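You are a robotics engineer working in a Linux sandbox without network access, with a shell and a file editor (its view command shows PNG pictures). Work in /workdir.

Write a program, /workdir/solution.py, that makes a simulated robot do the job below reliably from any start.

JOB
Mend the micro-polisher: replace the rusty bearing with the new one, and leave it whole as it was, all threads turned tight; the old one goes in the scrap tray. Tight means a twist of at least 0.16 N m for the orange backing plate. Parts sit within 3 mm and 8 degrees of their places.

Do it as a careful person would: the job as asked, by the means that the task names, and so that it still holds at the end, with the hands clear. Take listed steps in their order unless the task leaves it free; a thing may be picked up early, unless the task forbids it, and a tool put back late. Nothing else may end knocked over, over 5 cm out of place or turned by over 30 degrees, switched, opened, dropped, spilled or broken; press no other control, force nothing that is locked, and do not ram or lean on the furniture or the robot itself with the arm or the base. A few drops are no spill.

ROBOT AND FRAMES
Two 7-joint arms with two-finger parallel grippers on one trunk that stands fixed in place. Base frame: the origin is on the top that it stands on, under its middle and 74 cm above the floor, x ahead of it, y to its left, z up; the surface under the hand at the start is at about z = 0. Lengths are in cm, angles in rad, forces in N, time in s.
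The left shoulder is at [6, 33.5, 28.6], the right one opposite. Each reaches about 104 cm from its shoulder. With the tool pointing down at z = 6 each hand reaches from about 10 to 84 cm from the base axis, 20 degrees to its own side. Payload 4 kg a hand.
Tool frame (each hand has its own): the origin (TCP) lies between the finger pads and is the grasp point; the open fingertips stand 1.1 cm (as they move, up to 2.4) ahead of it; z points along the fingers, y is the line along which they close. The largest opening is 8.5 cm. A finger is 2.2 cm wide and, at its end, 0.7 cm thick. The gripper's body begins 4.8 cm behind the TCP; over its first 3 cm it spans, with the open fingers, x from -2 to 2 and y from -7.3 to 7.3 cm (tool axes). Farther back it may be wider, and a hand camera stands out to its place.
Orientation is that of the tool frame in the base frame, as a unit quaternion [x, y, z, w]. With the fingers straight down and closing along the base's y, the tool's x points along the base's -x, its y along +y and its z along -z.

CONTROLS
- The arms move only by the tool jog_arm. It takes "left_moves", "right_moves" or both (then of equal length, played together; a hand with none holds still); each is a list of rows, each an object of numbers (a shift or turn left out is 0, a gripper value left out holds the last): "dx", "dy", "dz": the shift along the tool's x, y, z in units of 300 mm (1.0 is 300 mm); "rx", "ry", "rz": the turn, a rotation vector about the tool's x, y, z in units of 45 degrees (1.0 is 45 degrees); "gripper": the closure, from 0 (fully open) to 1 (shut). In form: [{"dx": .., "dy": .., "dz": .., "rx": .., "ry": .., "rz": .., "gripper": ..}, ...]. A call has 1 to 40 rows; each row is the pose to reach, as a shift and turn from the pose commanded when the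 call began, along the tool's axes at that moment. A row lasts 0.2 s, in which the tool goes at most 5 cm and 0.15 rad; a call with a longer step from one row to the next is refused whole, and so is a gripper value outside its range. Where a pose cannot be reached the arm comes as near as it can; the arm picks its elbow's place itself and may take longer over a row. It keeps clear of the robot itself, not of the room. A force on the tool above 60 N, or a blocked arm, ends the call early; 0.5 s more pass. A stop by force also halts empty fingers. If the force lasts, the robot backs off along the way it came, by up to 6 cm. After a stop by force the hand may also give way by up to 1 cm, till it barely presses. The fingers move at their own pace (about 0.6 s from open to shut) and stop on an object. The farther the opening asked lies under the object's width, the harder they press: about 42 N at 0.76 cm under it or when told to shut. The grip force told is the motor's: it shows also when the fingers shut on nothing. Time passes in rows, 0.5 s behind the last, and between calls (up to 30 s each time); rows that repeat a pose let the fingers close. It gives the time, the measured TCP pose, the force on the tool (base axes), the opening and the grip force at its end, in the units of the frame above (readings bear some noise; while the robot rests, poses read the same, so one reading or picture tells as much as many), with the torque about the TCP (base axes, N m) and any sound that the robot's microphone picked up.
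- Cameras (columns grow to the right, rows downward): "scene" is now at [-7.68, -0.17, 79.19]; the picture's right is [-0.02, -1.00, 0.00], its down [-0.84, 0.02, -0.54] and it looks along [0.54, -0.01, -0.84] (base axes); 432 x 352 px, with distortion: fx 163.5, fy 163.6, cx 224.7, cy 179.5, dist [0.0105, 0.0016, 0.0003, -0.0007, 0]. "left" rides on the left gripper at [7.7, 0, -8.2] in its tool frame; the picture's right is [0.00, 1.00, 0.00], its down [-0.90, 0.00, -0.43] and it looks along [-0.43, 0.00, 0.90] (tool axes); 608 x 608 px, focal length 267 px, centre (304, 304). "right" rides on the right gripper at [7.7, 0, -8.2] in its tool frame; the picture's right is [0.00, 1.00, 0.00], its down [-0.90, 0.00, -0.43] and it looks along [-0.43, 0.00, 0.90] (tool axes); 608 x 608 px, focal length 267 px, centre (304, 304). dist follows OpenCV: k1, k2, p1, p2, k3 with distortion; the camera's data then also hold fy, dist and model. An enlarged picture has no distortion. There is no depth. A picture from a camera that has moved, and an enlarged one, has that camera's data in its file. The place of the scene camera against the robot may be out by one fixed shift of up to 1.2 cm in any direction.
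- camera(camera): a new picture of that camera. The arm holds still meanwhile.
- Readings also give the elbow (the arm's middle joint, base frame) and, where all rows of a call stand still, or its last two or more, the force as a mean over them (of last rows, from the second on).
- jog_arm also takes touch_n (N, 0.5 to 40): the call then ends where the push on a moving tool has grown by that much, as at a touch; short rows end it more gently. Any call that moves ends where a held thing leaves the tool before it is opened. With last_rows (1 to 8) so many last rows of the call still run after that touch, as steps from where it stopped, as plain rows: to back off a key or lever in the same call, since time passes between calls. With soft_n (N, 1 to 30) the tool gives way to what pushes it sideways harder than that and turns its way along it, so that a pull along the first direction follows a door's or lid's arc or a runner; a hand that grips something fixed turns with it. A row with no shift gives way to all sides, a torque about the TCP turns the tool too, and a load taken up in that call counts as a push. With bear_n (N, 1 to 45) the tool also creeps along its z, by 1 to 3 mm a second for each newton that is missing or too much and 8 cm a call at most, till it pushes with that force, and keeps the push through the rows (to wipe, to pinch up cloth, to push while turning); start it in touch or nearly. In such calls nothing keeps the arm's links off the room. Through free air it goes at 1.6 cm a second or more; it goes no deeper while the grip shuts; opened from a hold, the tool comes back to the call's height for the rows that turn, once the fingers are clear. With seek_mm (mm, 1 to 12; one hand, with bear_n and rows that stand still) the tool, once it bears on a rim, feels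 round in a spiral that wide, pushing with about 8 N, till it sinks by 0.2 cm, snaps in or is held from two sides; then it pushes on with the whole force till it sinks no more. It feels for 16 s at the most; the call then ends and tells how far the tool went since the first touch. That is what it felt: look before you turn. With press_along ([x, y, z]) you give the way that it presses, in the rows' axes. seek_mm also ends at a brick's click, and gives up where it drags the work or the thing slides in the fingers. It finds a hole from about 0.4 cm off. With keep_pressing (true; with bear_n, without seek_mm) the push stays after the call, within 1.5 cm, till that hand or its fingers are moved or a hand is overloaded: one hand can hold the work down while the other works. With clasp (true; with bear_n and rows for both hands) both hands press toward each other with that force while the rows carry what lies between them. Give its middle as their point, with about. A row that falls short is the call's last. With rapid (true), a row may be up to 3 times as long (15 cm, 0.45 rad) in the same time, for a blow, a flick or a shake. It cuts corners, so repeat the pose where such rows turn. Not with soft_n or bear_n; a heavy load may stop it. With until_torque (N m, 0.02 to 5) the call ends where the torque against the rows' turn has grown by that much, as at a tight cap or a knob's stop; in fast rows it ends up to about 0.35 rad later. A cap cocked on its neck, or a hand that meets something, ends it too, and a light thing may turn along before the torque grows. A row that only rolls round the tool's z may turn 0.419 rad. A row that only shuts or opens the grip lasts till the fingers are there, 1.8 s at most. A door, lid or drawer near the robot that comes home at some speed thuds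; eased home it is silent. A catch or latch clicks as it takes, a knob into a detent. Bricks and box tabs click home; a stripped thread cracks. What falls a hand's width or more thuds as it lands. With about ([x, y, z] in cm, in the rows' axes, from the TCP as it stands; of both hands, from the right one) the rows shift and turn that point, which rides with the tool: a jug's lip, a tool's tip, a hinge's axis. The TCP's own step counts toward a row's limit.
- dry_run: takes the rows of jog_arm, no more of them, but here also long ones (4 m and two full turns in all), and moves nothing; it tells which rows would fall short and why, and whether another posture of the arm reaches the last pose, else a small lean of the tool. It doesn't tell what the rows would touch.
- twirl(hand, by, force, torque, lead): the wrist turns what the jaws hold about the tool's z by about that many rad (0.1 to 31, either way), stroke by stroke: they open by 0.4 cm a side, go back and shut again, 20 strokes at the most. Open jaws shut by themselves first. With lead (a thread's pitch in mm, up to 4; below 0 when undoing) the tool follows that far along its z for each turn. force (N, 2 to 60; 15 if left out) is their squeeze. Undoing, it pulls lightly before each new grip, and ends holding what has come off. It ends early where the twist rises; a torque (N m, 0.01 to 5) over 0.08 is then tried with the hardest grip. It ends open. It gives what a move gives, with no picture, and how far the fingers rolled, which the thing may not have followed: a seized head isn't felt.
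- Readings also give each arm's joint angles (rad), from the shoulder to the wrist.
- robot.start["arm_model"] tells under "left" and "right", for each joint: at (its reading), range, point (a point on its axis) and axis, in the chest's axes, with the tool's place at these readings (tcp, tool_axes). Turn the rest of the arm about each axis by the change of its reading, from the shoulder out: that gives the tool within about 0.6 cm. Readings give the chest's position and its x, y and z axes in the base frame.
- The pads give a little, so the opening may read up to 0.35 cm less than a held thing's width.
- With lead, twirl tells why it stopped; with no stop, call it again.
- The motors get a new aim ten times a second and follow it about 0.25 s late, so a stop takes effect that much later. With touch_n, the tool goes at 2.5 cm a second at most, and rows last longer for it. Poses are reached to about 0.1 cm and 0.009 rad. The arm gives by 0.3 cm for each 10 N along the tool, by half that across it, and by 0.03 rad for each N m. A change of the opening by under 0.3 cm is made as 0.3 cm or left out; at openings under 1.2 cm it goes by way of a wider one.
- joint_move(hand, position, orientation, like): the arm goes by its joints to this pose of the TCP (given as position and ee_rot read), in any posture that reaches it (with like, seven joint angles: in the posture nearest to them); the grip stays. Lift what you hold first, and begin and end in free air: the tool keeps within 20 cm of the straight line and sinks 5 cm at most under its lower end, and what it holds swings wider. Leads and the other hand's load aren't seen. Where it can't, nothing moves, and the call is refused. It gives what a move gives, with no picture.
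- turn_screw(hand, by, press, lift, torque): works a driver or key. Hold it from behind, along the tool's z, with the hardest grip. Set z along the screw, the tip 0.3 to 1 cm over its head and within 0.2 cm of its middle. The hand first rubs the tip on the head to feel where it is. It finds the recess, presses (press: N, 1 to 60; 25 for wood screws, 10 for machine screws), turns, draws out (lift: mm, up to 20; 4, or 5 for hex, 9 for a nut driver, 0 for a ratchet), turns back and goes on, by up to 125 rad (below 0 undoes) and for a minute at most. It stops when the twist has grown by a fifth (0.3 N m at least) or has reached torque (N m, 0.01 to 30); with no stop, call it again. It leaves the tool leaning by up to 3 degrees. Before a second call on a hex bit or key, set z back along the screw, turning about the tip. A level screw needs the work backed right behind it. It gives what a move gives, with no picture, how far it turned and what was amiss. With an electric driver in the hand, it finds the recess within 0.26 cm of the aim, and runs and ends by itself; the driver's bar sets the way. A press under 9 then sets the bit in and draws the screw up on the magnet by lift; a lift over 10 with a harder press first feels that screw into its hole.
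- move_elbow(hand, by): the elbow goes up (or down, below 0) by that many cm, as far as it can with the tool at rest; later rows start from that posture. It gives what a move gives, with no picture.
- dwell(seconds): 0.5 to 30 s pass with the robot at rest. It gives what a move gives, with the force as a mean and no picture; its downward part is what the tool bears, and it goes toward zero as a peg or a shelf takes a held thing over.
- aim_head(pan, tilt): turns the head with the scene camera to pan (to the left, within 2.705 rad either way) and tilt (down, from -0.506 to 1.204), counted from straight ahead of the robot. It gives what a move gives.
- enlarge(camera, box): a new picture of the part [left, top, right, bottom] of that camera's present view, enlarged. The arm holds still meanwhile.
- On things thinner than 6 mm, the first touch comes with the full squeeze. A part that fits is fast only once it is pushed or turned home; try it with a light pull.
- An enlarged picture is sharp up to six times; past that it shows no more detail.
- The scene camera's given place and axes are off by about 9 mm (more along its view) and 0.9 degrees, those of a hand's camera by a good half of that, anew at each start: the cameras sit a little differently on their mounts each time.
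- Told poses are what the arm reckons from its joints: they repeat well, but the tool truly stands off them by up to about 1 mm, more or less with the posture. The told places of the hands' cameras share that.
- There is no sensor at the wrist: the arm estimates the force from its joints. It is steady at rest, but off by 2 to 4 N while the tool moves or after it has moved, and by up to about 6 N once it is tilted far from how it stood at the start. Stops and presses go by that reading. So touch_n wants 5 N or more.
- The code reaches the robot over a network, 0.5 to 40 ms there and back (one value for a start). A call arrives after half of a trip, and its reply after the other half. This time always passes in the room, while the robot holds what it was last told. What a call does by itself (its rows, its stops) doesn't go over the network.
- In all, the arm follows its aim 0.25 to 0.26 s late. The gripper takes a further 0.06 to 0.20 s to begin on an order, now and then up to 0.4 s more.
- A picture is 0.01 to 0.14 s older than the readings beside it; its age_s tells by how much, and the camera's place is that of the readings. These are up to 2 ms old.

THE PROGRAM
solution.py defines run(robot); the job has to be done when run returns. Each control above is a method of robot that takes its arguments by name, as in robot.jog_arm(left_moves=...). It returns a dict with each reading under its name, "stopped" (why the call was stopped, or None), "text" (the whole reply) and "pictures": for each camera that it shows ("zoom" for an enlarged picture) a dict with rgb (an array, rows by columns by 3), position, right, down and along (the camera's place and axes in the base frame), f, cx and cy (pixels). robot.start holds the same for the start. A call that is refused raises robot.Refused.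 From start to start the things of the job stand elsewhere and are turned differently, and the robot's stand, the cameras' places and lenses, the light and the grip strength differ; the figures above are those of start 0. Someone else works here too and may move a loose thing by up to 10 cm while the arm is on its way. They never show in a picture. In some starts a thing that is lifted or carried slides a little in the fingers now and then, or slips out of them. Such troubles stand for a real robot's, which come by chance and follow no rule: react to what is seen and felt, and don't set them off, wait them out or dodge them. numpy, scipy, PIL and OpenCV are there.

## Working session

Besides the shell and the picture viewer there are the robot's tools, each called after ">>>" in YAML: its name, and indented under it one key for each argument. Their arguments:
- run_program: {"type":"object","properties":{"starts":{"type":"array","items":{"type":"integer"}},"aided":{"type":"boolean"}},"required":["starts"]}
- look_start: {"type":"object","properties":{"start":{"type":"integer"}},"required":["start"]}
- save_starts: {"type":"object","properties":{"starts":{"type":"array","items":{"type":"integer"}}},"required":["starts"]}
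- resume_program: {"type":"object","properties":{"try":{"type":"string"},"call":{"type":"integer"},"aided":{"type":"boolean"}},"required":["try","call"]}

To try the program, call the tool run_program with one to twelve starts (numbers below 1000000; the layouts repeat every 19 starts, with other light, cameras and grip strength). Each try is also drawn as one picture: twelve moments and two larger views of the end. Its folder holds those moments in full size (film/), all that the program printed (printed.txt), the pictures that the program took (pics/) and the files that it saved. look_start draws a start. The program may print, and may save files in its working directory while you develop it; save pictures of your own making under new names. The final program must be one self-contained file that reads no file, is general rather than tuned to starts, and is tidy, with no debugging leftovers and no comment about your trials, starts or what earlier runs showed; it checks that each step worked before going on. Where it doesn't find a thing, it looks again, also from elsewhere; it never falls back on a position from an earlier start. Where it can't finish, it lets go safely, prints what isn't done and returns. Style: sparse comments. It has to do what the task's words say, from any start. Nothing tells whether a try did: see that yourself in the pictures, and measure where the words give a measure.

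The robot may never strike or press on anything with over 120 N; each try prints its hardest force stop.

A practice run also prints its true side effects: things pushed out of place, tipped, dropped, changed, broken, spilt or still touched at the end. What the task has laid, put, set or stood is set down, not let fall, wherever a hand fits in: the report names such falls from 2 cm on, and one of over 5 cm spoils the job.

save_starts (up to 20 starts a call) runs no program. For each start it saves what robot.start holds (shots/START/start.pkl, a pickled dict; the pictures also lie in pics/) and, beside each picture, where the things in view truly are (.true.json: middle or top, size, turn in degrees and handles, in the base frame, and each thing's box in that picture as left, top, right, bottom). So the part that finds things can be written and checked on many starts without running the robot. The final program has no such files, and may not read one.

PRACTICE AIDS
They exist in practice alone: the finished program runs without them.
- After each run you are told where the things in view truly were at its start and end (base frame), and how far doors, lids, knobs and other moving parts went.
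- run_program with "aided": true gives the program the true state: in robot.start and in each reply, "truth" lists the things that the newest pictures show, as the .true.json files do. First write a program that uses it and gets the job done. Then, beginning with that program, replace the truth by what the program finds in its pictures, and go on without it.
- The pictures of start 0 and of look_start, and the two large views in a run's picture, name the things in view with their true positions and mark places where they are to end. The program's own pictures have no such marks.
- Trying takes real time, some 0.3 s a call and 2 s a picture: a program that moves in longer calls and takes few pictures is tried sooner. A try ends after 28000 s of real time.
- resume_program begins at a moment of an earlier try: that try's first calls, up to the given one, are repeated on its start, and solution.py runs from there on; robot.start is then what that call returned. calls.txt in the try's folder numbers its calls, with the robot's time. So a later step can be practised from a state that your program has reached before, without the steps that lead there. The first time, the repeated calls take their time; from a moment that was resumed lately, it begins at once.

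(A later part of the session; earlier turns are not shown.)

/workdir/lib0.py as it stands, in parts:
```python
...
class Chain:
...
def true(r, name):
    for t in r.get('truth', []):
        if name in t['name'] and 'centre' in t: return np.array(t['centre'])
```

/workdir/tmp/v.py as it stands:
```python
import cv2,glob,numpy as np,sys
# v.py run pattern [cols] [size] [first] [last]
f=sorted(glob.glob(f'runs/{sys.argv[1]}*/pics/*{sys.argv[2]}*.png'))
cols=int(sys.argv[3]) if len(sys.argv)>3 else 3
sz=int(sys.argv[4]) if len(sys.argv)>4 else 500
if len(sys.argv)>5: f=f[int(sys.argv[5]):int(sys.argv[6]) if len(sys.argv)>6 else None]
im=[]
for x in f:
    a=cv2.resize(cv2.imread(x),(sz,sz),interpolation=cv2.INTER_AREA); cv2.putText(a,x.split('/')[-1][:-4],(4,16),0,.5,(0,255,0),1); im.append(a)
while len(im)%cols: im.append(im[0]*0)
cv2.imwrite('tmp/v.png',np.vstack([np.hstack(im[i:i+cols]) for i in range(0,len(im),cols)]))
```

View /workdir/start0/pics/000_scene.png

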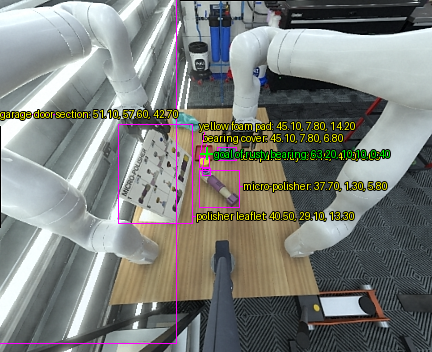

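```bash
cd /workdir; python - <<'E'
import cv2,numpy as np
ims=[]
for s in [0,2,3,16]:
    row=[cv2.resize(cv2.imread(f'shots/{s}/pics/000_{c}.png'),(500,420)) for c in ['scene','left','right']]
    ims.append(np.hstack(row))
cv2.imwrite('tmp/v.png',np.vstack(ims))
E
ls runs/009*/pics | head -80; cat runs/009*/calls.txt | head -30
```

```text
087_zoom.json
087_zoom.png
096_right.json
096_right.png
097_zoom.json
097_zoom.png
100_right.json
100_right.png
101_zoom.json
101_zoom.png
107_right.json
107_right.png
108_zoom.json
108_zoom.png
116_right.json
116_right.png
117_zoom.json
117_zoom.png
123_right.json
123_right.png
124_zoom.json
124_zoom.png
128_right.json
128_right.png
129_zoom.json
129_zoom.png
135_right.json
135_right.png
136_zoom.json
136_zoom.png
144_right.json
144_right.png
145_zoom.json
145_zoom.png
151_right.json
151_right.png
152_zoom.json
152_zoom.png
155_right.json
155_right.png
156_zoom.json
156_zoom.png
160_right.json
160_right.png
161_zoom.json
161_zoom.png
169_right.json
169_right.png
170_zoom.json
170_zoom.png
176_right.json
176_right.png
177_zoom.json
177_zoom.png
181_right.json
181_right.png
182_zoom.json
182_zoom.png
188_right.json
188_right.png
189_zoom.json
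189_zoom.png
197_right.json
197_right.png
198_zoom.json
198_zoom.png
204_right.json
204_right.png
205_zoom.json
205_zoom.png
208_right.json
208_right.png
209_zoom.json
209_zoom.png
216_right.json
216_right.png
217_zoom.json
217_zoom.png
224_right.json
224_right.png
1 10.1 s joint_move
2 12.8 s joint_move
3 14.2 s jog_arm
4 15.1 s jog_arm
5 15.8 s jog_arm
6 16.5 s jog_arm
7 18.0 s jog_arm
8 19.5 s jog_arm
9 19.5 s camera
10 21.0 s jog_arm
11 21.0 s camera
12 21.0 s enlarge
13 22.7 s jog_arm
14 23.9 s jog_arm
15 24.6 s jog_arm
16 26.1 s jog_arm
17 27.6 s jog_arm
18 29.6 s jog_arm
19 31.6 s jog_arm
20 33.1 s jog_arm
21 33.1 s camera
22 33.2 s enlarge
23 34.3 s jog_arm
24 35.4 s jog_arm
25 36.5 s jog_arm
26 37.6 s jog_arm
27 38.7 s jog_arm
28 39.9 s jog_arm
29 41.0 s jog_arm
30 42.1 s jog_arm
```

View /workdir/tmp/v.png

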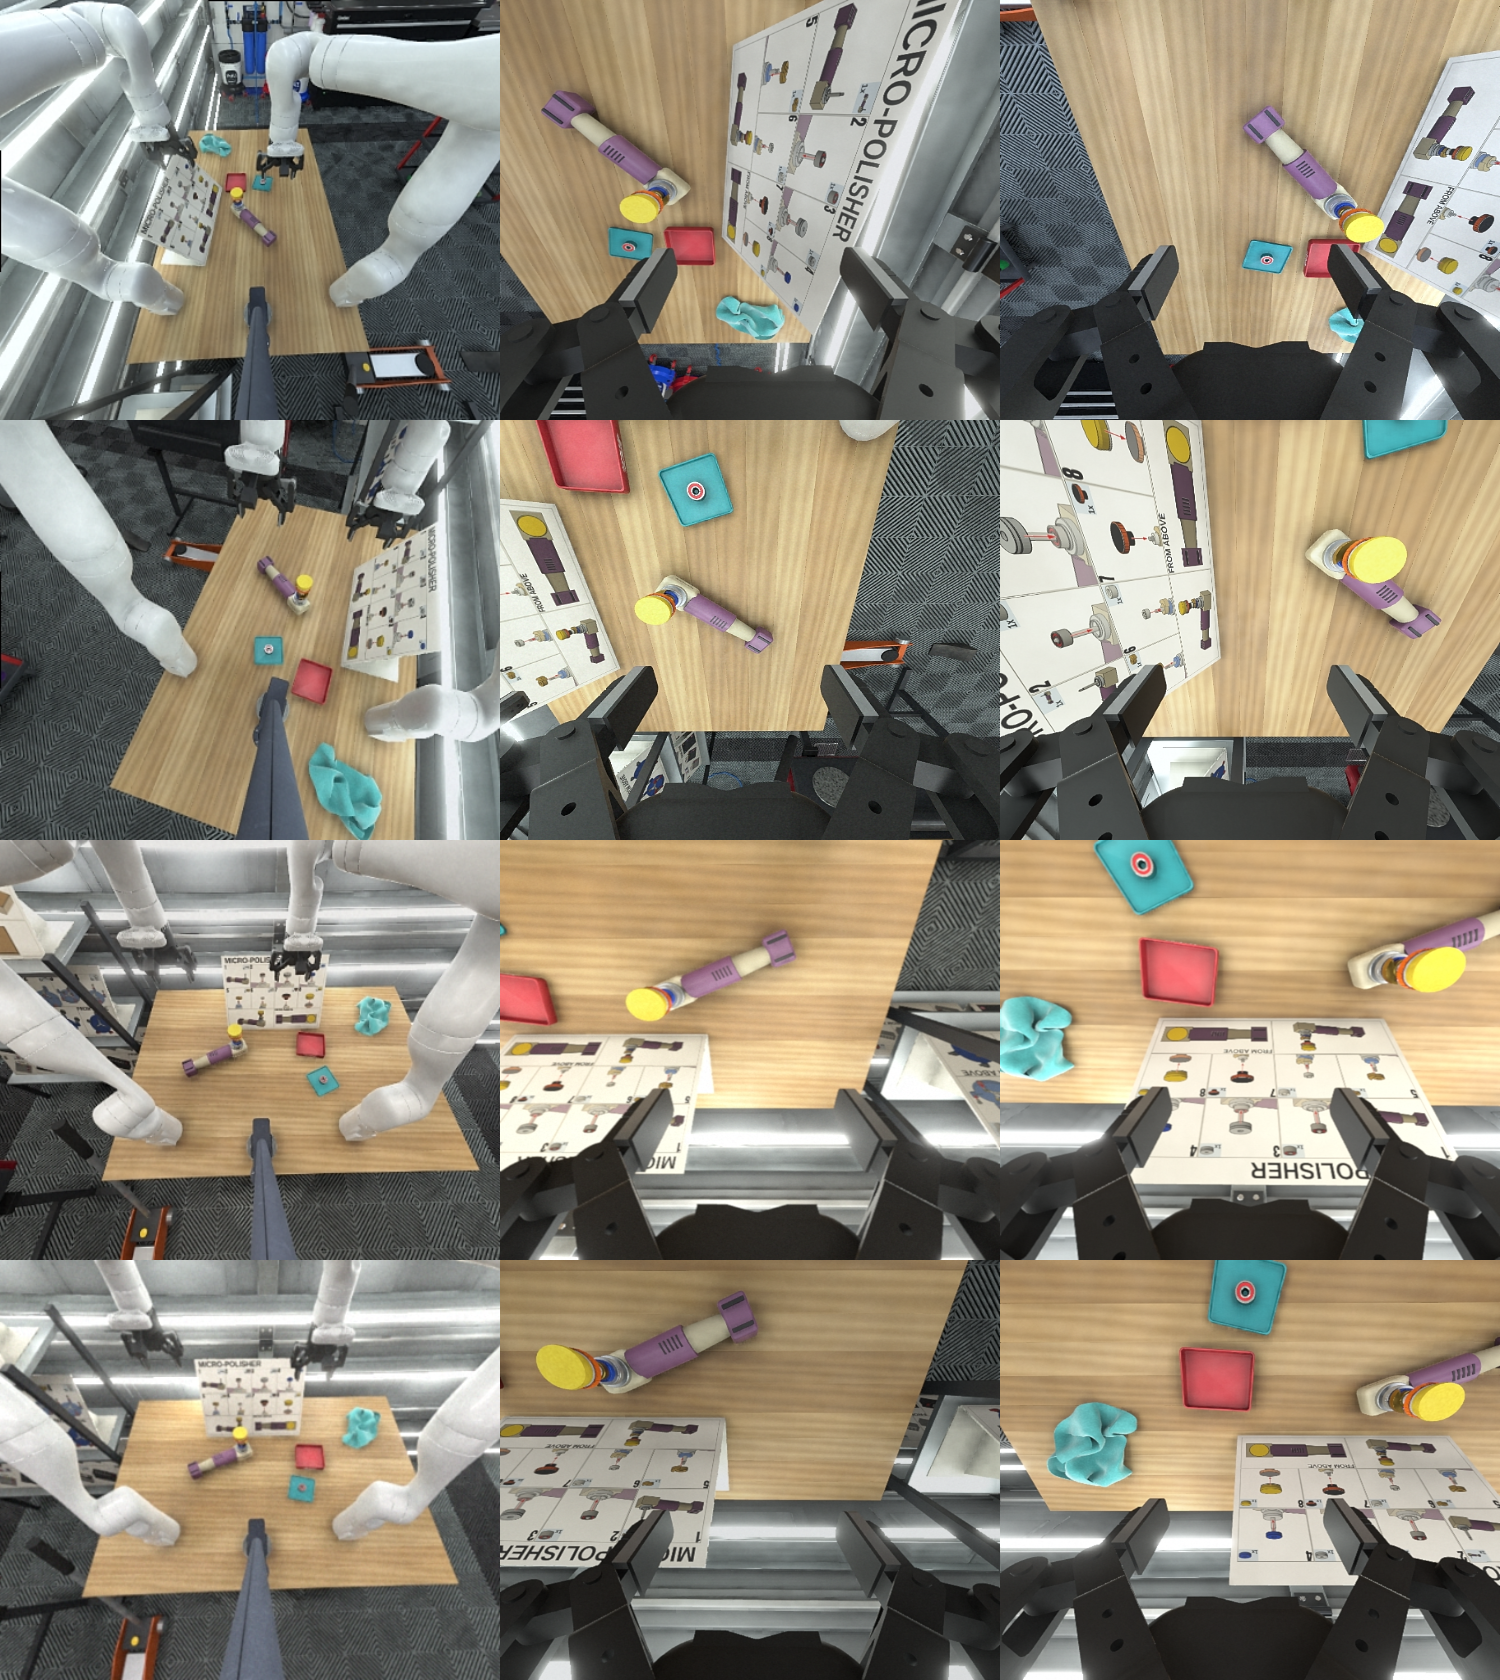

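```bash
cd /workdir; python tmp/v.py 009 zoom 6 300; cp tmp/v.png tmp/m0.png; python tmp/v.py 010 zoom 6 300;  cp tmp/v.png tmp/m1.png; python tmp/v.py 009 right 6 300 0 12; cat runs/009*/pics/087_zoom.json
```

```text
{"position": [44.8, -12.99, 27.63], "right": [-0.7794, 0.6265, -0.0152], "down": [0.5608, 0.7081, 0.4291], "along": [0.2795, 0.326, -0.9032], "f": 624.9, "cx": 304.0, "cy": 294.6, "age_s": 0.025}
```

View /workdir/tmp/m0.png

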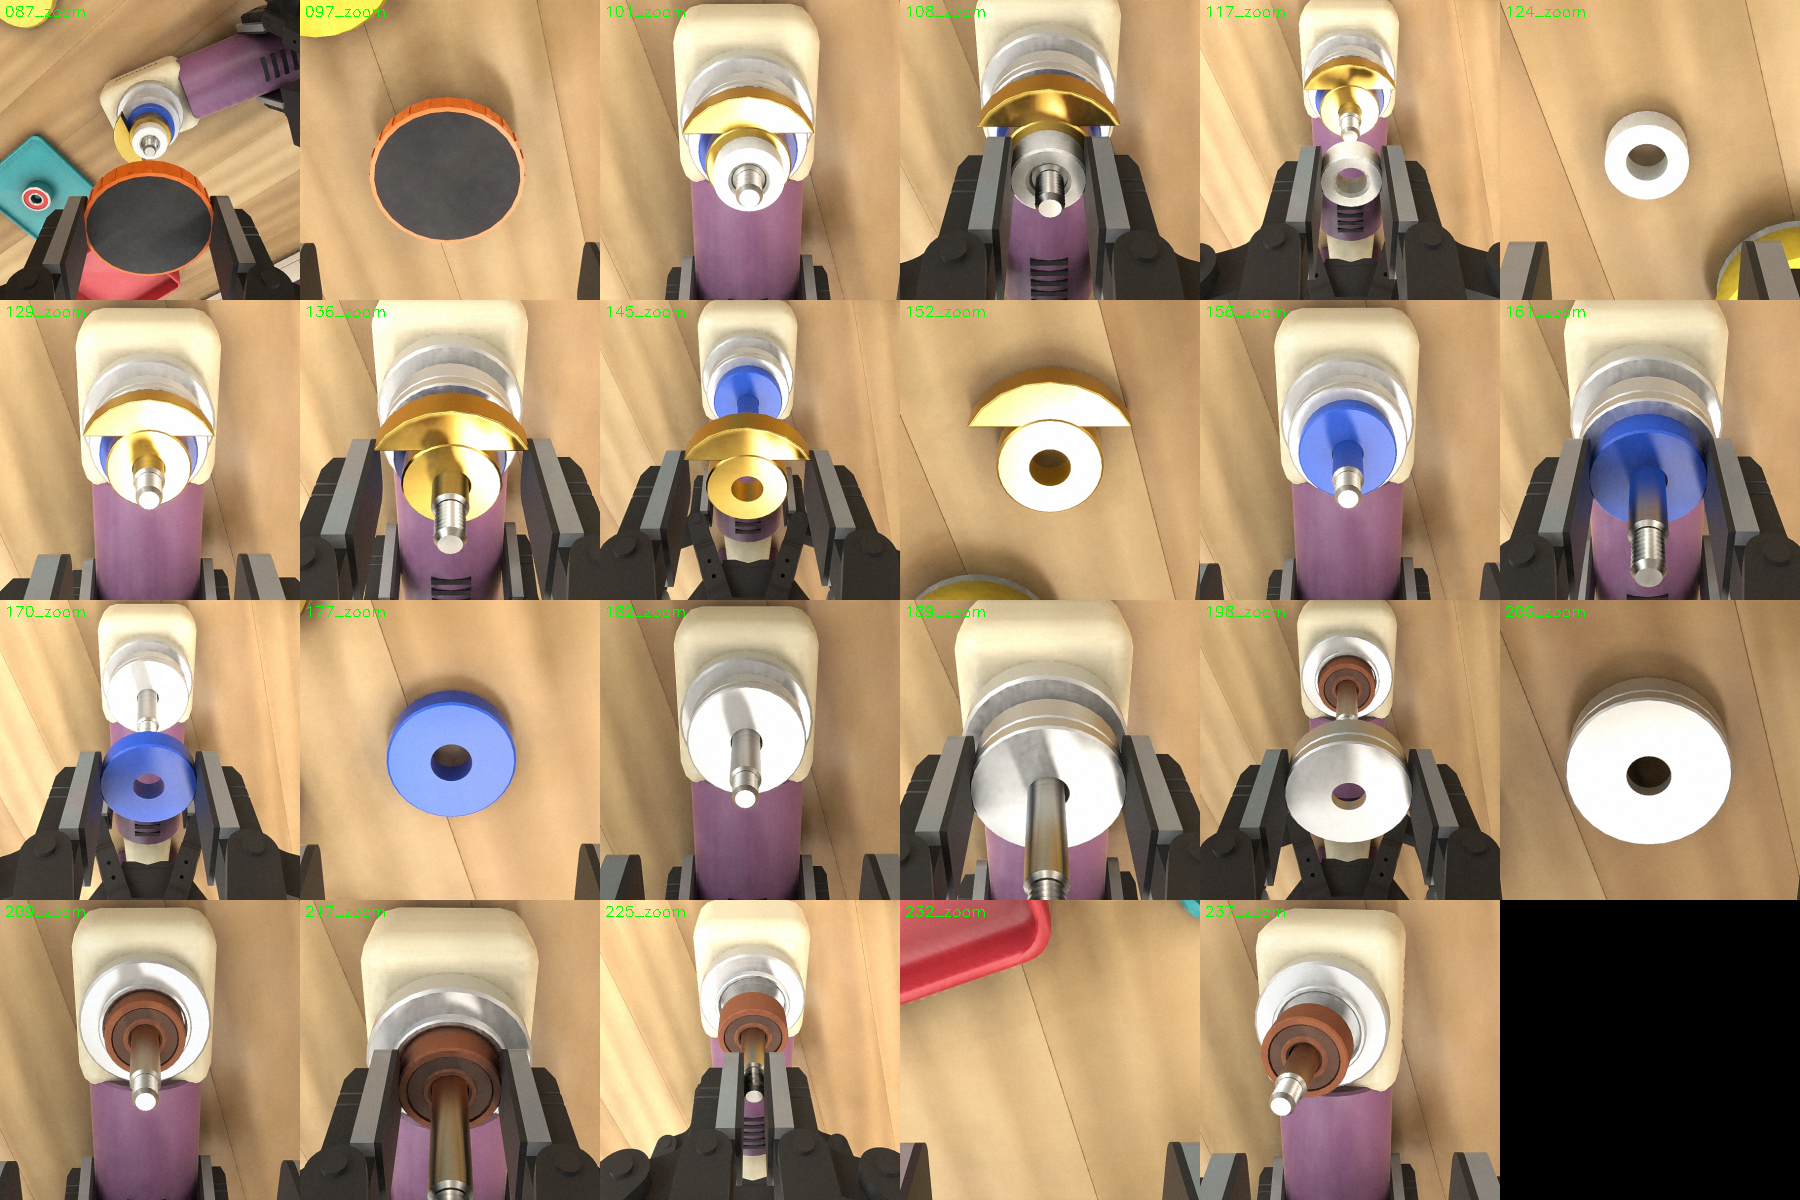

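View /workdir/tmp/v.png

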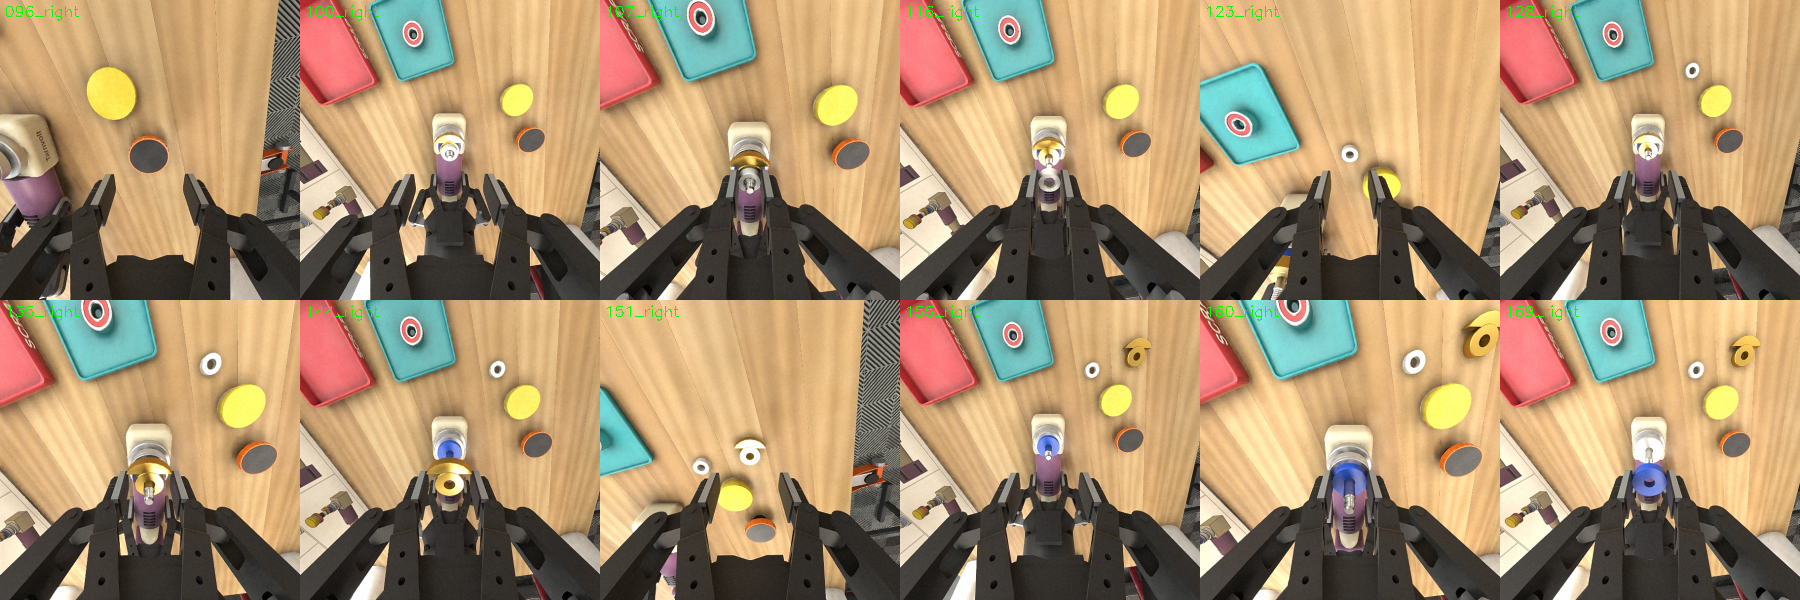

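```bash
cd /workdir; cat > tmp/reach.py <<'E'
import pickle,json,sys
sys.path.insert(0,'.')
from lib0 import *
np.set_printoptions(precision=1,suppress=True,linewidth=200)
st=pickle.load(open('shots/0/start.pkl','rb'))
for h in ('left','right'):
    ch=Chain(st,h); print(h,ch.lim.round(2).tolist()); print(ch.pt, ch.tcp)
    print([round(np.linalg.norm(ch.pt[i+2]-ch.pt[i]),2) for i in (1,3)], np.linalg.norm(ch.tcp-ch.pt[5]))
for s in range(19):
    T={}
    for c in ('scene','left','right'):
        for t in json.load(open(f'shots/{s}/pics/000_{c}.true.json'))['things']: T[t['name']]=t
    P=T['micro-polisher']; S=np.array(T['yellow foam pad']['centre'][:2]); N=np.array(T['new bearing']['centre'][:2]); X=np.array(T['scrap tray']['top'][:2])
    L=T['polisher leaflet']
    d=lambda p:[round(float(np.linalg.norm(p-[6,y]))) for y in (33.5,-33.5)]
    print(s,'S',S,d(S),'yaw',P['yaw'],'N',N,d(N),'X',X,d(X),'leaf',L['centre'][:2],L['yaw'],[k for k in T if k not in('micro-polisher','new bearing','bearing cover','blue dust seal','brass counterweight','white spacer','orange backing plate','yellow foam pad','scrap tray','polisher leaflet','teal parts tray')])
E
python tmp/reach.py
```

```text
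left [[-3.05, 3.05], [-2.2, 2.2], [-3.05, 3.05], [0.03, 2.53], [-3.05, 3.05], [-2.04, 2.04], [-3.05, 3.05]]
[[ 6.  33.  15.8]
 [ 6.  33.5 28.6]
 [ 7.6 34.1 49.6]
 [ 8.9 33.4 70.6]
 [28.8 27.2 68.5]
 [38.9 24.4 67.4]
 [38.9 24.4 50.6]] [38.9 24.4 36.4]
[np.float64(42.08), np.float64(31.45)] 30.950000000000003
right [[-3.05, 3.05], [-2.2, 2.2], [-3.05, 3.05], [0.03, 2.53], [-3.05, 3.05], [-2.04, 2.04], [-3.05, 3.05]]
[[  6.  -33.   15.8]
 [  6.2 -33.5  28.6]
 [ 10.6 -32.1  49.1]
 [ 14.3 -29.6  69.7]
 [ 29.  -15.4  65.9]
 [ 36.7  -8.3  63.9]
 [ 36.7  -8.3  47.2]] [36.7 -8.3 33. ]
[np.float64(42.08), np.float64(31.44)] 30.950029079146276
0 S [45.1  7.8] [47, 57] yaw 41.0 N [63.1 -4.7] [69, 64] X [63.2 10.1] [62, 72] leaf [40.5, 29.1] -6.0 ['garage door section']
1 S [49.8 -7.2] [60, 51] yaw -16.0 N [65.5 -6.2] [72, 65] X [66.9  7.6] [66, 73] leaf [48.3, 28.1] 0.0 []Traceback (most recent call last):
  File "/workdir/tmp/reach.py", line 13, in <module>
    P=T['micro-polisher']; S=np.array(T['yellow foam pad']['centre'][:2]); N=np.array(T['new bearing']['centre'][:2]); X=np.array(T['scrap tray']['top'][:2])
                                                                                                                                  ~~~~~~~~~~~~~~~^^^^^^^
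KeyError: 'top'
```

```bash
cd /workdir; cat > tmp/truth.py <<'E'
import json,pickle,numpy as np
def truth(s):
    T={}
    for c in ('scene','left','right'):
        for t in json.load(open(f'/workdir/shots/{s%19}/pics/000_{c}.true.json'))['things']: T[t['name']]=t
    xy=lambda n:np.array((T[n].get('centre') or T[n].get('top'))[:2]) if n in T else None
    return dict(S=xy('yellow foam pad'),yaw=np.radians(T['micro-polisher']['yaw']),N=xy('new bearing'),X=xy('scrap tray'),L=xy('polisher leaflet'),Lyaw=np.radians(T['polisher leaflet']['yaw']),T=T)
if __name__=='__main__':
  for s in range(19):
    t=truth(s)
    d=lambda p:[round(float(np.linalg.norm(p-[6,y]))) for y in (33.5,-33.5)] if p is not None else None
    print(s,'S',t['S'],d(t['S']),'yaw',round(np.degrees(t['yaw'])),'N',t['N'],d(t['N']),'X',t['X'],d(t['X']),'leaf',t['L'],round(np.degrees(t['Lyaw'])),[k for k in t['T'] if k not in('micro-polisher','new bearing','bearing cover','blue dust seal','brass counterweight','white spacer','orange backing plate','yellow foam pad','scrap tray','polisher leaflet','teal parts tray')])
E
python tmp/truth.py
```

```text
0 S [45.1  7.8] [47, 57] yaw 41 N [63.1 -4.7] [69, 64] X [63.2 10.1] [62, 72] leaf [40.5 29.1] -6 ['garage door section']
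1 S [49.8 -7.2] [60, 51] yaw -16 N [65.5 -6.2] [72, 65] X [66.9  7.6] [66, 73] leaf [48.3 28.1] 0 []
2 S [38.5  0.4] [46, 47] yaw -128 N [18.4  6.2] [30, 42] X [ 12.2 -10.3] [44, 24] leaf [ 41.3 -28.2] -179 []
3 S [38.1  9.1] [40, 53] yaw -66 N [ 23.4 -25.4] [61, 19] X [ 39.5 -22.6] [65, 35] leaf [58.2 -7. ] -90 ['garage door section']
4 S [ 39.9 -16.5] [60, 38] yaw -33 N [66.9 -7.2] [73, 66] X [68.8  6.8] [68, 75] leaf [42.5 28.7] -1 []
5 S [48.8 -7.4] [59, 50] yaw -9 N [62.4 -6.6] [69, 62] X [67.8  9. ] [66, 75] leaf [45.1 29.6] 4 []
6 S [43.1 -0.5] [50, 50] yaw 10 N [58. -5.] [65, 59] X [68.4  8.4] [67, 75] leaf [48.4 31.2] 2 ['garage door section']
7 S [ 37.2 -11. ] [54, 38] yaw -34 N [61.6 -6.4] [68, 62] X [65.   6.6] [65, 71] leaf [48.  28.1] 0 []
8 S [46.1  6.8] [48, 57] yaw 36 N [63.1 -7.3] [70, 63] X [63.1  9.3] [62, 71] leaf [48.4 29.7] -3 ['garage door section']
9 S [33.3 -6.9] [49, 38] yaw -42 N [63.9 -7.6] [71, 63] X [66.8  8. ] [66, 74] leaf [48.6 29.9] 0 ['garage door section']
10 S [25.5  8.4] [32, 46] yaw -111 N [ 14.  -16.3] [50, 19] X [ 28.7 -19. ] [57, 27] leaf [49.1 12.6] -89 ['garage door section']
11 S [28.9 11.7] [32, 51] yaw 158 N [13.9  5.3] [29, 40] X [ 12.3 -10.4] [44, 24] leaf [ 43.  -29.2] -179 []
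12 S [46.5  3.3] [51, 55] yaw 19 N [60.2 -4.5] [66, 61] X [68.9  9.4] [67, 76] leaf [41.7 28.4] -1 ['garage door section']
13 S [32.8  6.5] [38, 48] yaw 142 N [15.3  4.3] [31, 39] X [ 15. -10.] [44, 25] leaf [ 46.7 -29.2] -171 []
14 S [ 46.1 -13.4] [62, 45] yaw -61 N [63.9 -6.7] [70, 64] X [67.   8.8] [66, 74] leaf [43.  29.1] 0 []
15 S [43.5 -5.2] [54, 47] yaw -42 N [61.4 -6.4] [68, 62] X [65.1 10.3] [63, 74] leaf [48.4 30.4] 4 ['garage door section']
16 S [37.7  5.3] [42, 50] yaw -67 N [ 21.2 -18.4] [54, 21] X [ 35.  -23.3] [64, 31] leaf [56.2  0.7] -90 ['garage door section']
17 S [44.8  3.9] [49, 54] yaw 45 N [62.8 -2.7] [67, 65] X [65.9 10.5] [64, 74] leaf [49.9 30. ] 7 ['garage door section']
18 S [27.  11.6] [30, 50] yaw -66 N [ 18.2 -15.9] [51, 21] X [ 32.6 -24.3] [64, 28] leaf [55.7  7.4] -89 ['garage door section']
```

```bash
cd /workdir; mkdir -p src; cat > src/a_core.py <<'E'
"""Replace the micro-polisher's bearing: one hand holds the body down, the other strips and rebuilds the spindle.

Lengths are in cm, angles in rad. A hand's heading is the direction, seen from above, of its camera side.
"""
from dataclasses import dataclass
from itertools import product

import cv2
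import numpy as np
from scipy.optimize import least_squares
from scipy.spatial.transform import Rotation as Rot

UP = np.array([0.0, 0.0, 1.0])
OPEN = 8.5
HIGH = 42.0


class Trouble(Exception):
    """A step that could not be made to work."""


def wrap(angle):
    return (angle + np.pi) % (2 * np.pi) - np.pi


def unit(angle):
    return np.array([np.cos(angle), np.sin(angle)])


def bearing_of(vector):
    return np.arctan2(vector[1], vector[0])


def at(xy, z):
    return np.array([xy[0], xy[1], z], float)


def upright(heading, lean=0.0):
    """Fingers down, their tips leaning toward the camera side by `lean`."""
    return Rot.from_euler('z', heading + np.pi) * Rot.from_euler('y', np.pi + lean)


def fingertip(opening):
    """How far the fingertips stand ahead of the TCP."""
    return np.sqrt(5.71 ** 2 - (opening / 2 - 0.492) ** 2) - 3.244


class Arm:
    """Kinematics from the arm model that the robot tells."""

    def __init__(self, start, name):
        model = start['arm_model'][name]
        origin, axes = np.array(start['chest position']), np.array(start['chest axes'])
        self.side = 1 if name == 'left' else -1
        self.zero, self.range = np.array(model['at']), np.array(model['range'])
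        self.points = np.array(model['point']) @ axes + origin
        self.axes = np.array(model['axis']) @ axes
        self.axes /= np.linalg.norm(self.axes, axis=1)[:, None]
        self.tcp = np.array(model['tcp']) @ axes + origin
        self.tool = (np.array(model['tool_axes']) @ axes).T
        self.shoulder = self.points[1]
        self.upper, self.fore, self.wrist = np.linalg.norm(
            np.diff([*self.points[1:6:2], self.tcp], axis=0), axis=1)

    def forward(self, joints):
        turns = Rot.from_rotvec(self.axes * (joints - self.zero)[:, None]).as_matrix()
        rot, shift, points = np.eye(3), np.zeros(3), []
        for point, turn in zip(self.points, turns):
            points.append(rot @ point + shift)
            shift = shift + rot @ (point - turn @ point)
            rot = rot @ turn
        return rot @ self.tcp + shift, rot @ self.tool, np.array(points)

    def azimuth(self, pos):
        return bearing_of(pos[:2] - self.shoulder[:2])

    def elbow(self, wrist):
        """The highest elbow for a wrist point."""
        span = np.linalg.norm(wrist - self.shoulder)
        way = (wrist - self.shoulder) / span
        along = min((self.upper ** 2 - self.fore ** 2 + span ** 2) / (2 * span), self.upper)
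        rise = UP - way * way[2]
        return self.shoulder + along * way + np.sqrt(self.upper ** 2 - along ** 2) * rise / np.linalg.norm(rise)

    def posture(self, pos, rot):
        """Joint angles for a pose with the elbow high, and how far they miss it."""
        elbow = self.elbow(pos - self.wrist * rot.apply(UP))
        goal = rot.as_matrix()

        def miss(joints):
            tcp, tool, points = self.forward(joints)
            return np.r_[tcp - pos, 30 * Rot.from_matrix(tool @ goal.T).as_rotvec(),
                         0.01 * (points[3] - elbow), 0.03 * joints[[2, 4]]]

        fits = [least_squares(miss, [-self.side * self.azimuth(pos), 0.5, 0, 1.4, 0, 1.2, roll], max_nfev=40,
                              bounds=(self.range[:, 0] + 0.15, self.range[:, 1] - 0.15)) for roll in (-2.0, 2.0)]
        best = min(fits, key=lambda fit: fit.cost)
        return best.x, np.linalg.norm(best.fun[:6])


class Hand:
    def __init__(self, robot, name):
        self.robot, self.name = robot, name
        self.arm = Arm(robot.start, name)
        self.read(robot.start)
        self.aim = self.pos, self.rot
        self.camera_error = np.zeros(6)
        self.first_picture = robot.start['pictures'][name]
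        view = View(self.first_picture, self.camera_error)
        self.mount = self.rot.inv().apply(view.pos - self.pos), self.rot.inv().apply(view.axes)

    def read(self, reply):
        self.pos = np.array(reply[self.name + '_position'], float)
        self.rot = Rot.from_quat(reply[self.name + '_ee_rot'])
        self.joints = np.array(reply[self.name + '_joint angles'], float)
        self.force = np.array(reply[self.name + '_contact_force'], float)
        self.twist = reply[self.name + '_ft_torque'][2]
        self.opening = reply[self.name + '_opening']
        self.stopped = reply.get('stopped') or ('out of reach' if 'out of reach' in reply.get('text', '') else None)
        dev_read(self, reply)  #DEV

    @property
    def heading(self):
        return bearing_of(self.rot.apply([1, 0, 0]))

    @property
    def roll(self):
        """The last joint's angle, counted like the heading."""
        return -self.arm.side * self.joints[6]

    def jog(self, steps, **options):
        """Play (shift, turn) steps given in tool axes; True if the call ran to its end."""
        rows = [dict(zip(('dx', 'dy', 'dz', 'rx', 'ry', 'rz'),
                         map(float, np.r_[np.divide(shift, 30), np.divide(turn, np.pi / 4)]))) for shift, turn in steps]
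        self.read(self.robot.jog_arm(**{self.name + '_moves': rows}, **options))
        pos, rot = self.aim
        shift, turn = steps[-1]
        self.aim = pos + rot.apply(shift), rot * Rot.from_rotvec(turn)
        off = np.linalg.norm(self.aim[0] - self.pos) > 0.18 or (self.aim[1].inv() * self.rot).magnitude() > 0.02
        if self.stopped or off:
            self.aim = self.pos, self.rot
        dev_jog(self, steps, options)  #DEV
        return not self.stopped

    def path(self, pos, rot, stride):
        """Steps along a straight line, turning whichever way keeps the last joint in range."""
        start, base = self.aim
        heading, goal = (bearing_of(r.apply([1, 0, 0])) for r in (base, rot))
        swing = wrap(self.arm.azimuth(pos) - self.arm.azimuth(start))
        turn = wrap(goal - heading)
        if abs(turn) > 0.3 and abs(self.roll + turn - swing) > np.pi:
            turn -= 2 * np.pi * np.sign(self.roll + turn - swing)
        lean = (base.inv() * Rot.from_euler('z', -turn) * rot).as_rotvec()
        count = int(np.ceil(max(np.linalg.norm(pos - start) / stride, (abs(turn) + np.linalg.norm(lean)) / 0.14, 1)))
        return [(start + (pos - start) * k / count,
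                 Rot.from_euler('z', turn * k / count) * base * Rot.from_rotvec(lean * k / count))
                for k in range(1, count + 1)]

    def slide(self, pos, rot=None, stride=4.0, **options):
        """Go straight to a pose; True unless something ended the move early."""
        poses = self.path(np.asarray(pos, float), self.aim[1] if rot is None else rot, stride)
        for first in range(0, len(poses), 20):
            start, base = self.aim
            steps = [(base.inv().apply(p - start), (base.inv() * r).as_rotvec()) for p, r in poses[first:first + 20]]
            if not self.jog(steps, **options):
                return False
        return True

    def move(self, pos, rot=None, stride=4.0):
        """Go to a pose through free air and make sure of having got there."""
        rot = self.aim[1] if rot is None else rot
        for _ in range(3):
            self.slide(pos, rot, stride)
            if np.linalg.norm(self.pos - pos) < 0.2 and (self.rot.inv() * rot).magnitude() < 0.025:
                return
            if self.stopped and 'left the tool' not in self.stopped:
                break
        if np.linalg.norm(self.pos - pos) > 0.5:
            raise Trouble(f'the {self.name} hand could not get to its place ({self.stopped})')

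    def rise(self, z):
        if self.pos[2] < z - 0.2:
            self.move(at(self.aim[0], z))

    def swing(self, pos, rot):
        """Go by the joints into the best posture for a pose; for use well above the table."""
        joints, _ = self.arm.posture(pos, rot)
        try:
            self.read(self.robot.joint_move(hand=self.name, position=pos.tolist(), orientation=rot.as_quat().tolist(),
                                            like=joints.tolist()))
            self.aim = (pos, rot) if np.linalg.norm(self.pos - pos) < 0.18 else (self.pos, self.rot)
            dev_jog(self, 'swing', {})  #DEV
        except self.robot.Refused as refusal:
            log('swing refused', refusal)  #DEV
            self.move(pos, rot)

    def grip(self, opening):
        row = {'gripper': float(np.clip(1 - opening / OPEN, 0, 1))}
        self.read(self.robot.jog_arm(**{self.name + '_moves': [row, row]}))
        dev_jog(self, 'grip %.1f' % opening, {})  #DEV
        return self.opening

    def look(self, point=None, radius=0.0):
        """A picture of the hand's camera, enlarged to `radius` round `point` if that is given."""
        if point is None:
            reply = self.robot.camera(camera=self.name)
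            dev_read(self, reply)  #DEV
            return View(reply['pictures'][self.name], self.camera_error)
        first, size = self.first_picture, len(self.first_picture['rgb'])
        ray = self.mount[1] @ (self.rot.inv().apply(point - self.pos) - self.mount[0])
        half = int(np.clip(first['f'] * (radius + 0.5) / max(ray[2], 1), size / 12, size / 2))
        middle = np.array([first['cx'], first['cy']]) + first['f'] * ray[:2] / max(ray[2], 1)
        u, v = (int(c) for c in np.clip(middle, half, size - half))
        reply = self.robot.enlarge(camera=self.name, box=[u - half, v - half, u + half, v + half])
        dev_read(self, reply)  #DEV
        return View(reply['pictures']['zoom'], self.camera_error)


class View:
    """A picture with its camera, corrected by the camera's estimated mounting error."""

    def __init__(self, picture, error):
        self.picture = picture
        self.rgb = np.asarray(picture['rgb'], np.uint8)
        told = np.array([picture['right'], picture['down'], picture['along']], float)
        self.pos = np.array(picture['position']) + error[:3] @ told
        self.axes = Rot.from_rotvec(error[3:]).as_matrix() @ told
        self.f, self.middle = picture['f'], np.array([picture['cx'], picture['cy']]) - 0.5

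    def project(self, points):
        rays = (points - self.pos) @ self.axes.T
        return self.middle + self.f * rays[..., :2] / np.maximum(rays[..., 2:], 1e-3)

    def sample(self, image, points, outside=0.0):
        """Values of an image of this view's size at the places of a 2-D array of points."""
        pixels = self.project(points).astype(np.float32)
        return cv2.remap(image, pixels[..., 0], pixels[..., 1], cv2.INTER_LINEAR, borderValue=[outside] * 4)

E
cat > src/z_dev.py <<'E'
import pickle, time as _time
DEV = dict(truth={}, t=0, n=0)
np.set_printoptions(precision=2, suppress=True, linewidth=200)
def log(*a): print('#', *[('%.3f' % x if isinstance(x, (float, np.floating)) else x) for x in a])
def dev_read(h, r):
    DEV['t'] = r.get('time', DEV['t']); DEV['r'] = r
    for t in r.get('truth') or []: DEV['truth'][t['name']] = dict(t, when=DEV['t'])
    for l in r.get('text', '').split('\n'):
        if any(w in l for w in ('sound', 'crack', 'thud', 'click')): log('TEXT', l)
def dev_jog(h, steps, o):
    print('   %s %.0f %s %s -> %s h%.2f j7 %.2f el %s F%s T%.2f op %.2f %s' % (h.name[0], DEV['t'], steps if isinstance(steps, str) else 'n%d' % len(steps), ' '.join('%s=%s' % (k[:5], v) for k, v in o.items() if k != 'press_along'), h.pos, h.heading, h.roll, np.round(DEV['r'][h.name + '_elbow']).astype(int), h.force.round(1), h.twist, h.opening, (h.stopped or '')[:60]))
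def true(name):
    for k, t in DEV['truth'].items():
        if name in k and 'goal' not in k and t['when'] >= DEV['t'] - 0.5: return np.array(t.get('centre') or t.get('top')), t.get('yaw'), t.get('tilt')
E
cat > tmp/s1.py <<'E'
def run(robot):
    hands=[Hand(robot,n) for n in ('left','right')]
    pics=[h.first_picture for h in hands]
    for h in hands: h.rise(HIGH)
    for x,y in ((42,18),(28,16)):
        for h in hands:
            p=np.array([x,h.arm.side*y,HIGH])
            h.move(p,upright(-h.arm.side*0.3,0.35))
        for h in hands: pics.append(h.look().picture)
    pickle.dump((pics,DEV['truth']),open('survey.pkl','wb'))
E
cat src/a_core.py src/z_dev.py tmp/s1.py > solution.py
python - <<'E'
exec(open('/workdir/solution.py').read())
print(upright(0).apply(np.eye(3)), upright(0,.3).apply(np.eye(3)), [fingertip(o) for o in (8.5,5.2,2.2,0)])
import json
for s in range(19):
    T={t['name']:t for c in ('scene','left','right') for t in json.load(open(f'/workdir/shots/{s}/pics/000_{c}.true.json'))['things']}
    print(s,T['yellow foam pad']['foot_top_z'],T['yellow foam pad']['size'],T['micro-polisher']['size'],T['scrap tray']['size'],T['polisher leaflet']['size'],T['new bearing']['foot_top_z'])
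E
```

```text
[[ 1. -0. -0.]
 [-0. -1.  0.]
 [-0.  0. -1.]] [[ 0.96 -0.    0.3 ]
 [-0.   -1.    0.  ]
 [ 0.3  -0.   -0.96]] [np.float64(1.0550157012972163), np.float64(2.062640745330327), np.float64(2.4335378466373956), np.float64(2.4447640133863877)]
0 [13.2, 15.2] [5.4, 5.3, 2.0] [26.8, 5.8, 11.6] [11.4, 10.4] [42.0, 19.3, 26.5] [0.4, 1.8]
1 [13.2, 15.2] [5.4, 5.3, 2.0] [26.8, 5.8, 11.6] [11.4, 10.4] [42.0, 19.3, 26.5] [0.4, 1.8]
2 [13.2, 15.2] [5.4, 5.3, 2.0] [26.8, 5.8, 11.6] [12.0, 11.0, 2.4] [42.0, 19.3, 26.5] [0.4, 1.8]
3 [13.2, 15.2] [5.4, 5.3, 2.0] [26.8, 5.8, 11.6] [12.0, 11.0, 2.4] [42.0, 19.3, 26.5] [0.4, 1.8]
4 [13.2, 15.2] [5.4, 5.3, 2.0] [26.8, 5.8, 11.6] [12.0, 11.0, 2.4] [42.0, 19.3, 26.5] [0.4, 1.8]
5 [13.2, 15.2] [5.4, 5.3, 2.0] [26.8, 5.8, 11.6] [11.4, 10.4] [42.0, 19.3, 26.5] [0.4, 1.8]
6 [13.2, 15.2] [5.4, 5.3, 2.0] [26.8, 5.8, 11.6] [12.0, 11.0, 2.4] [42.0, 19.3, 26.5] [0.4, 1.8]
7 [13.2, 15.2] [5.4, 5.3, 2.0] [26.8, 5.8, 11.6] [11.4, 10.4] [42.0, 19.3, 26.5] [0.4, 1.8]
8 [13.2, 15.2] [5.4, 5.3, 2.0] [26.8, 5.8, 11.6] [12.0, 11.0, 2.4] [42.0, 19.3, 26.5] [0.4, 1.8]
9 [13.2, 15.2] [5.4, 5.3, 2.0] [26.8, 5.8, 11.6] [12.0, 11.0, 2.4] [42.0, 19.3, 26.5] [0.4, 1.8]
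10 [13.2, 15.2] [5.4, 5.3, 2.0] [26.8, 5.8, 11.6] [12.0, 11.0, 2.4] [42.0, 19.3, 26.5] [0.4, 1.8]
11 [13.2, 15.2] [5.4, 5.3, 2.0] [26.8, 5.8, 11.6] [12.0, 11.0, 2.4] [42.0, 19.3, 26.5] [0.4, 1.8]
12 [13.2, 15.2] [5.4, 5.3, 2.0] [26.8, 5.8, 11.6] [11.4, 10.4] [42.0, 19.3, 26.5] [0.4, 1.8]
13 [13.2, 15.2] [5.4, 5.3, 2.0] [26.8, 5.8, 11.6] [12.0, 11.0, 2.4] [42.0, 19.3, 26.5] [0.4, 1.8]
14 [13.2, 15.2] [5.4, 5.3, 2.0] [26.8, 5.8, 11.6] [12.0, 11.0, 2.4] [42.0, 19.3, 26.5] [0.4, 1.8]
15 [13.2, 15.2] [5.4, 5.3, 2.0] [26.8, 5.8, 11.6] [12.0, 11.0, 2.4] [42.0, 19.3, 26.5] [0.4, 1.8]
16 [13.2, 15.2] [5.4, 5.3, 2.0] [26.8, 5.8, 11.6] [12.0, 11.0, 2.4] [42.0, 19.3, 26.5] [0.4, 1.8]
17 [13.2, 15.2] [5.4, 5.3, 2.0] [26.8, 5.8, 11.6] [12.0, 11.0, 2.4] [42.0, 19.3, 26.5] [0.4, 1.8]
18 [13.2, 15.2] [5.4, 5.3, 2.0] [26.8, 5.8, 11.6] [12.0, 11.0, 2.4] [42.0, 19.3, 26.5] [0.4, 1.8]
```

```bash
cd /workdir; sed -i 's/bearing_of/direction/g' src/a_core.py; cat src/a_core.py src/z_dev.py tmp/s1.py > solution.py
```

```text
(no output)
```

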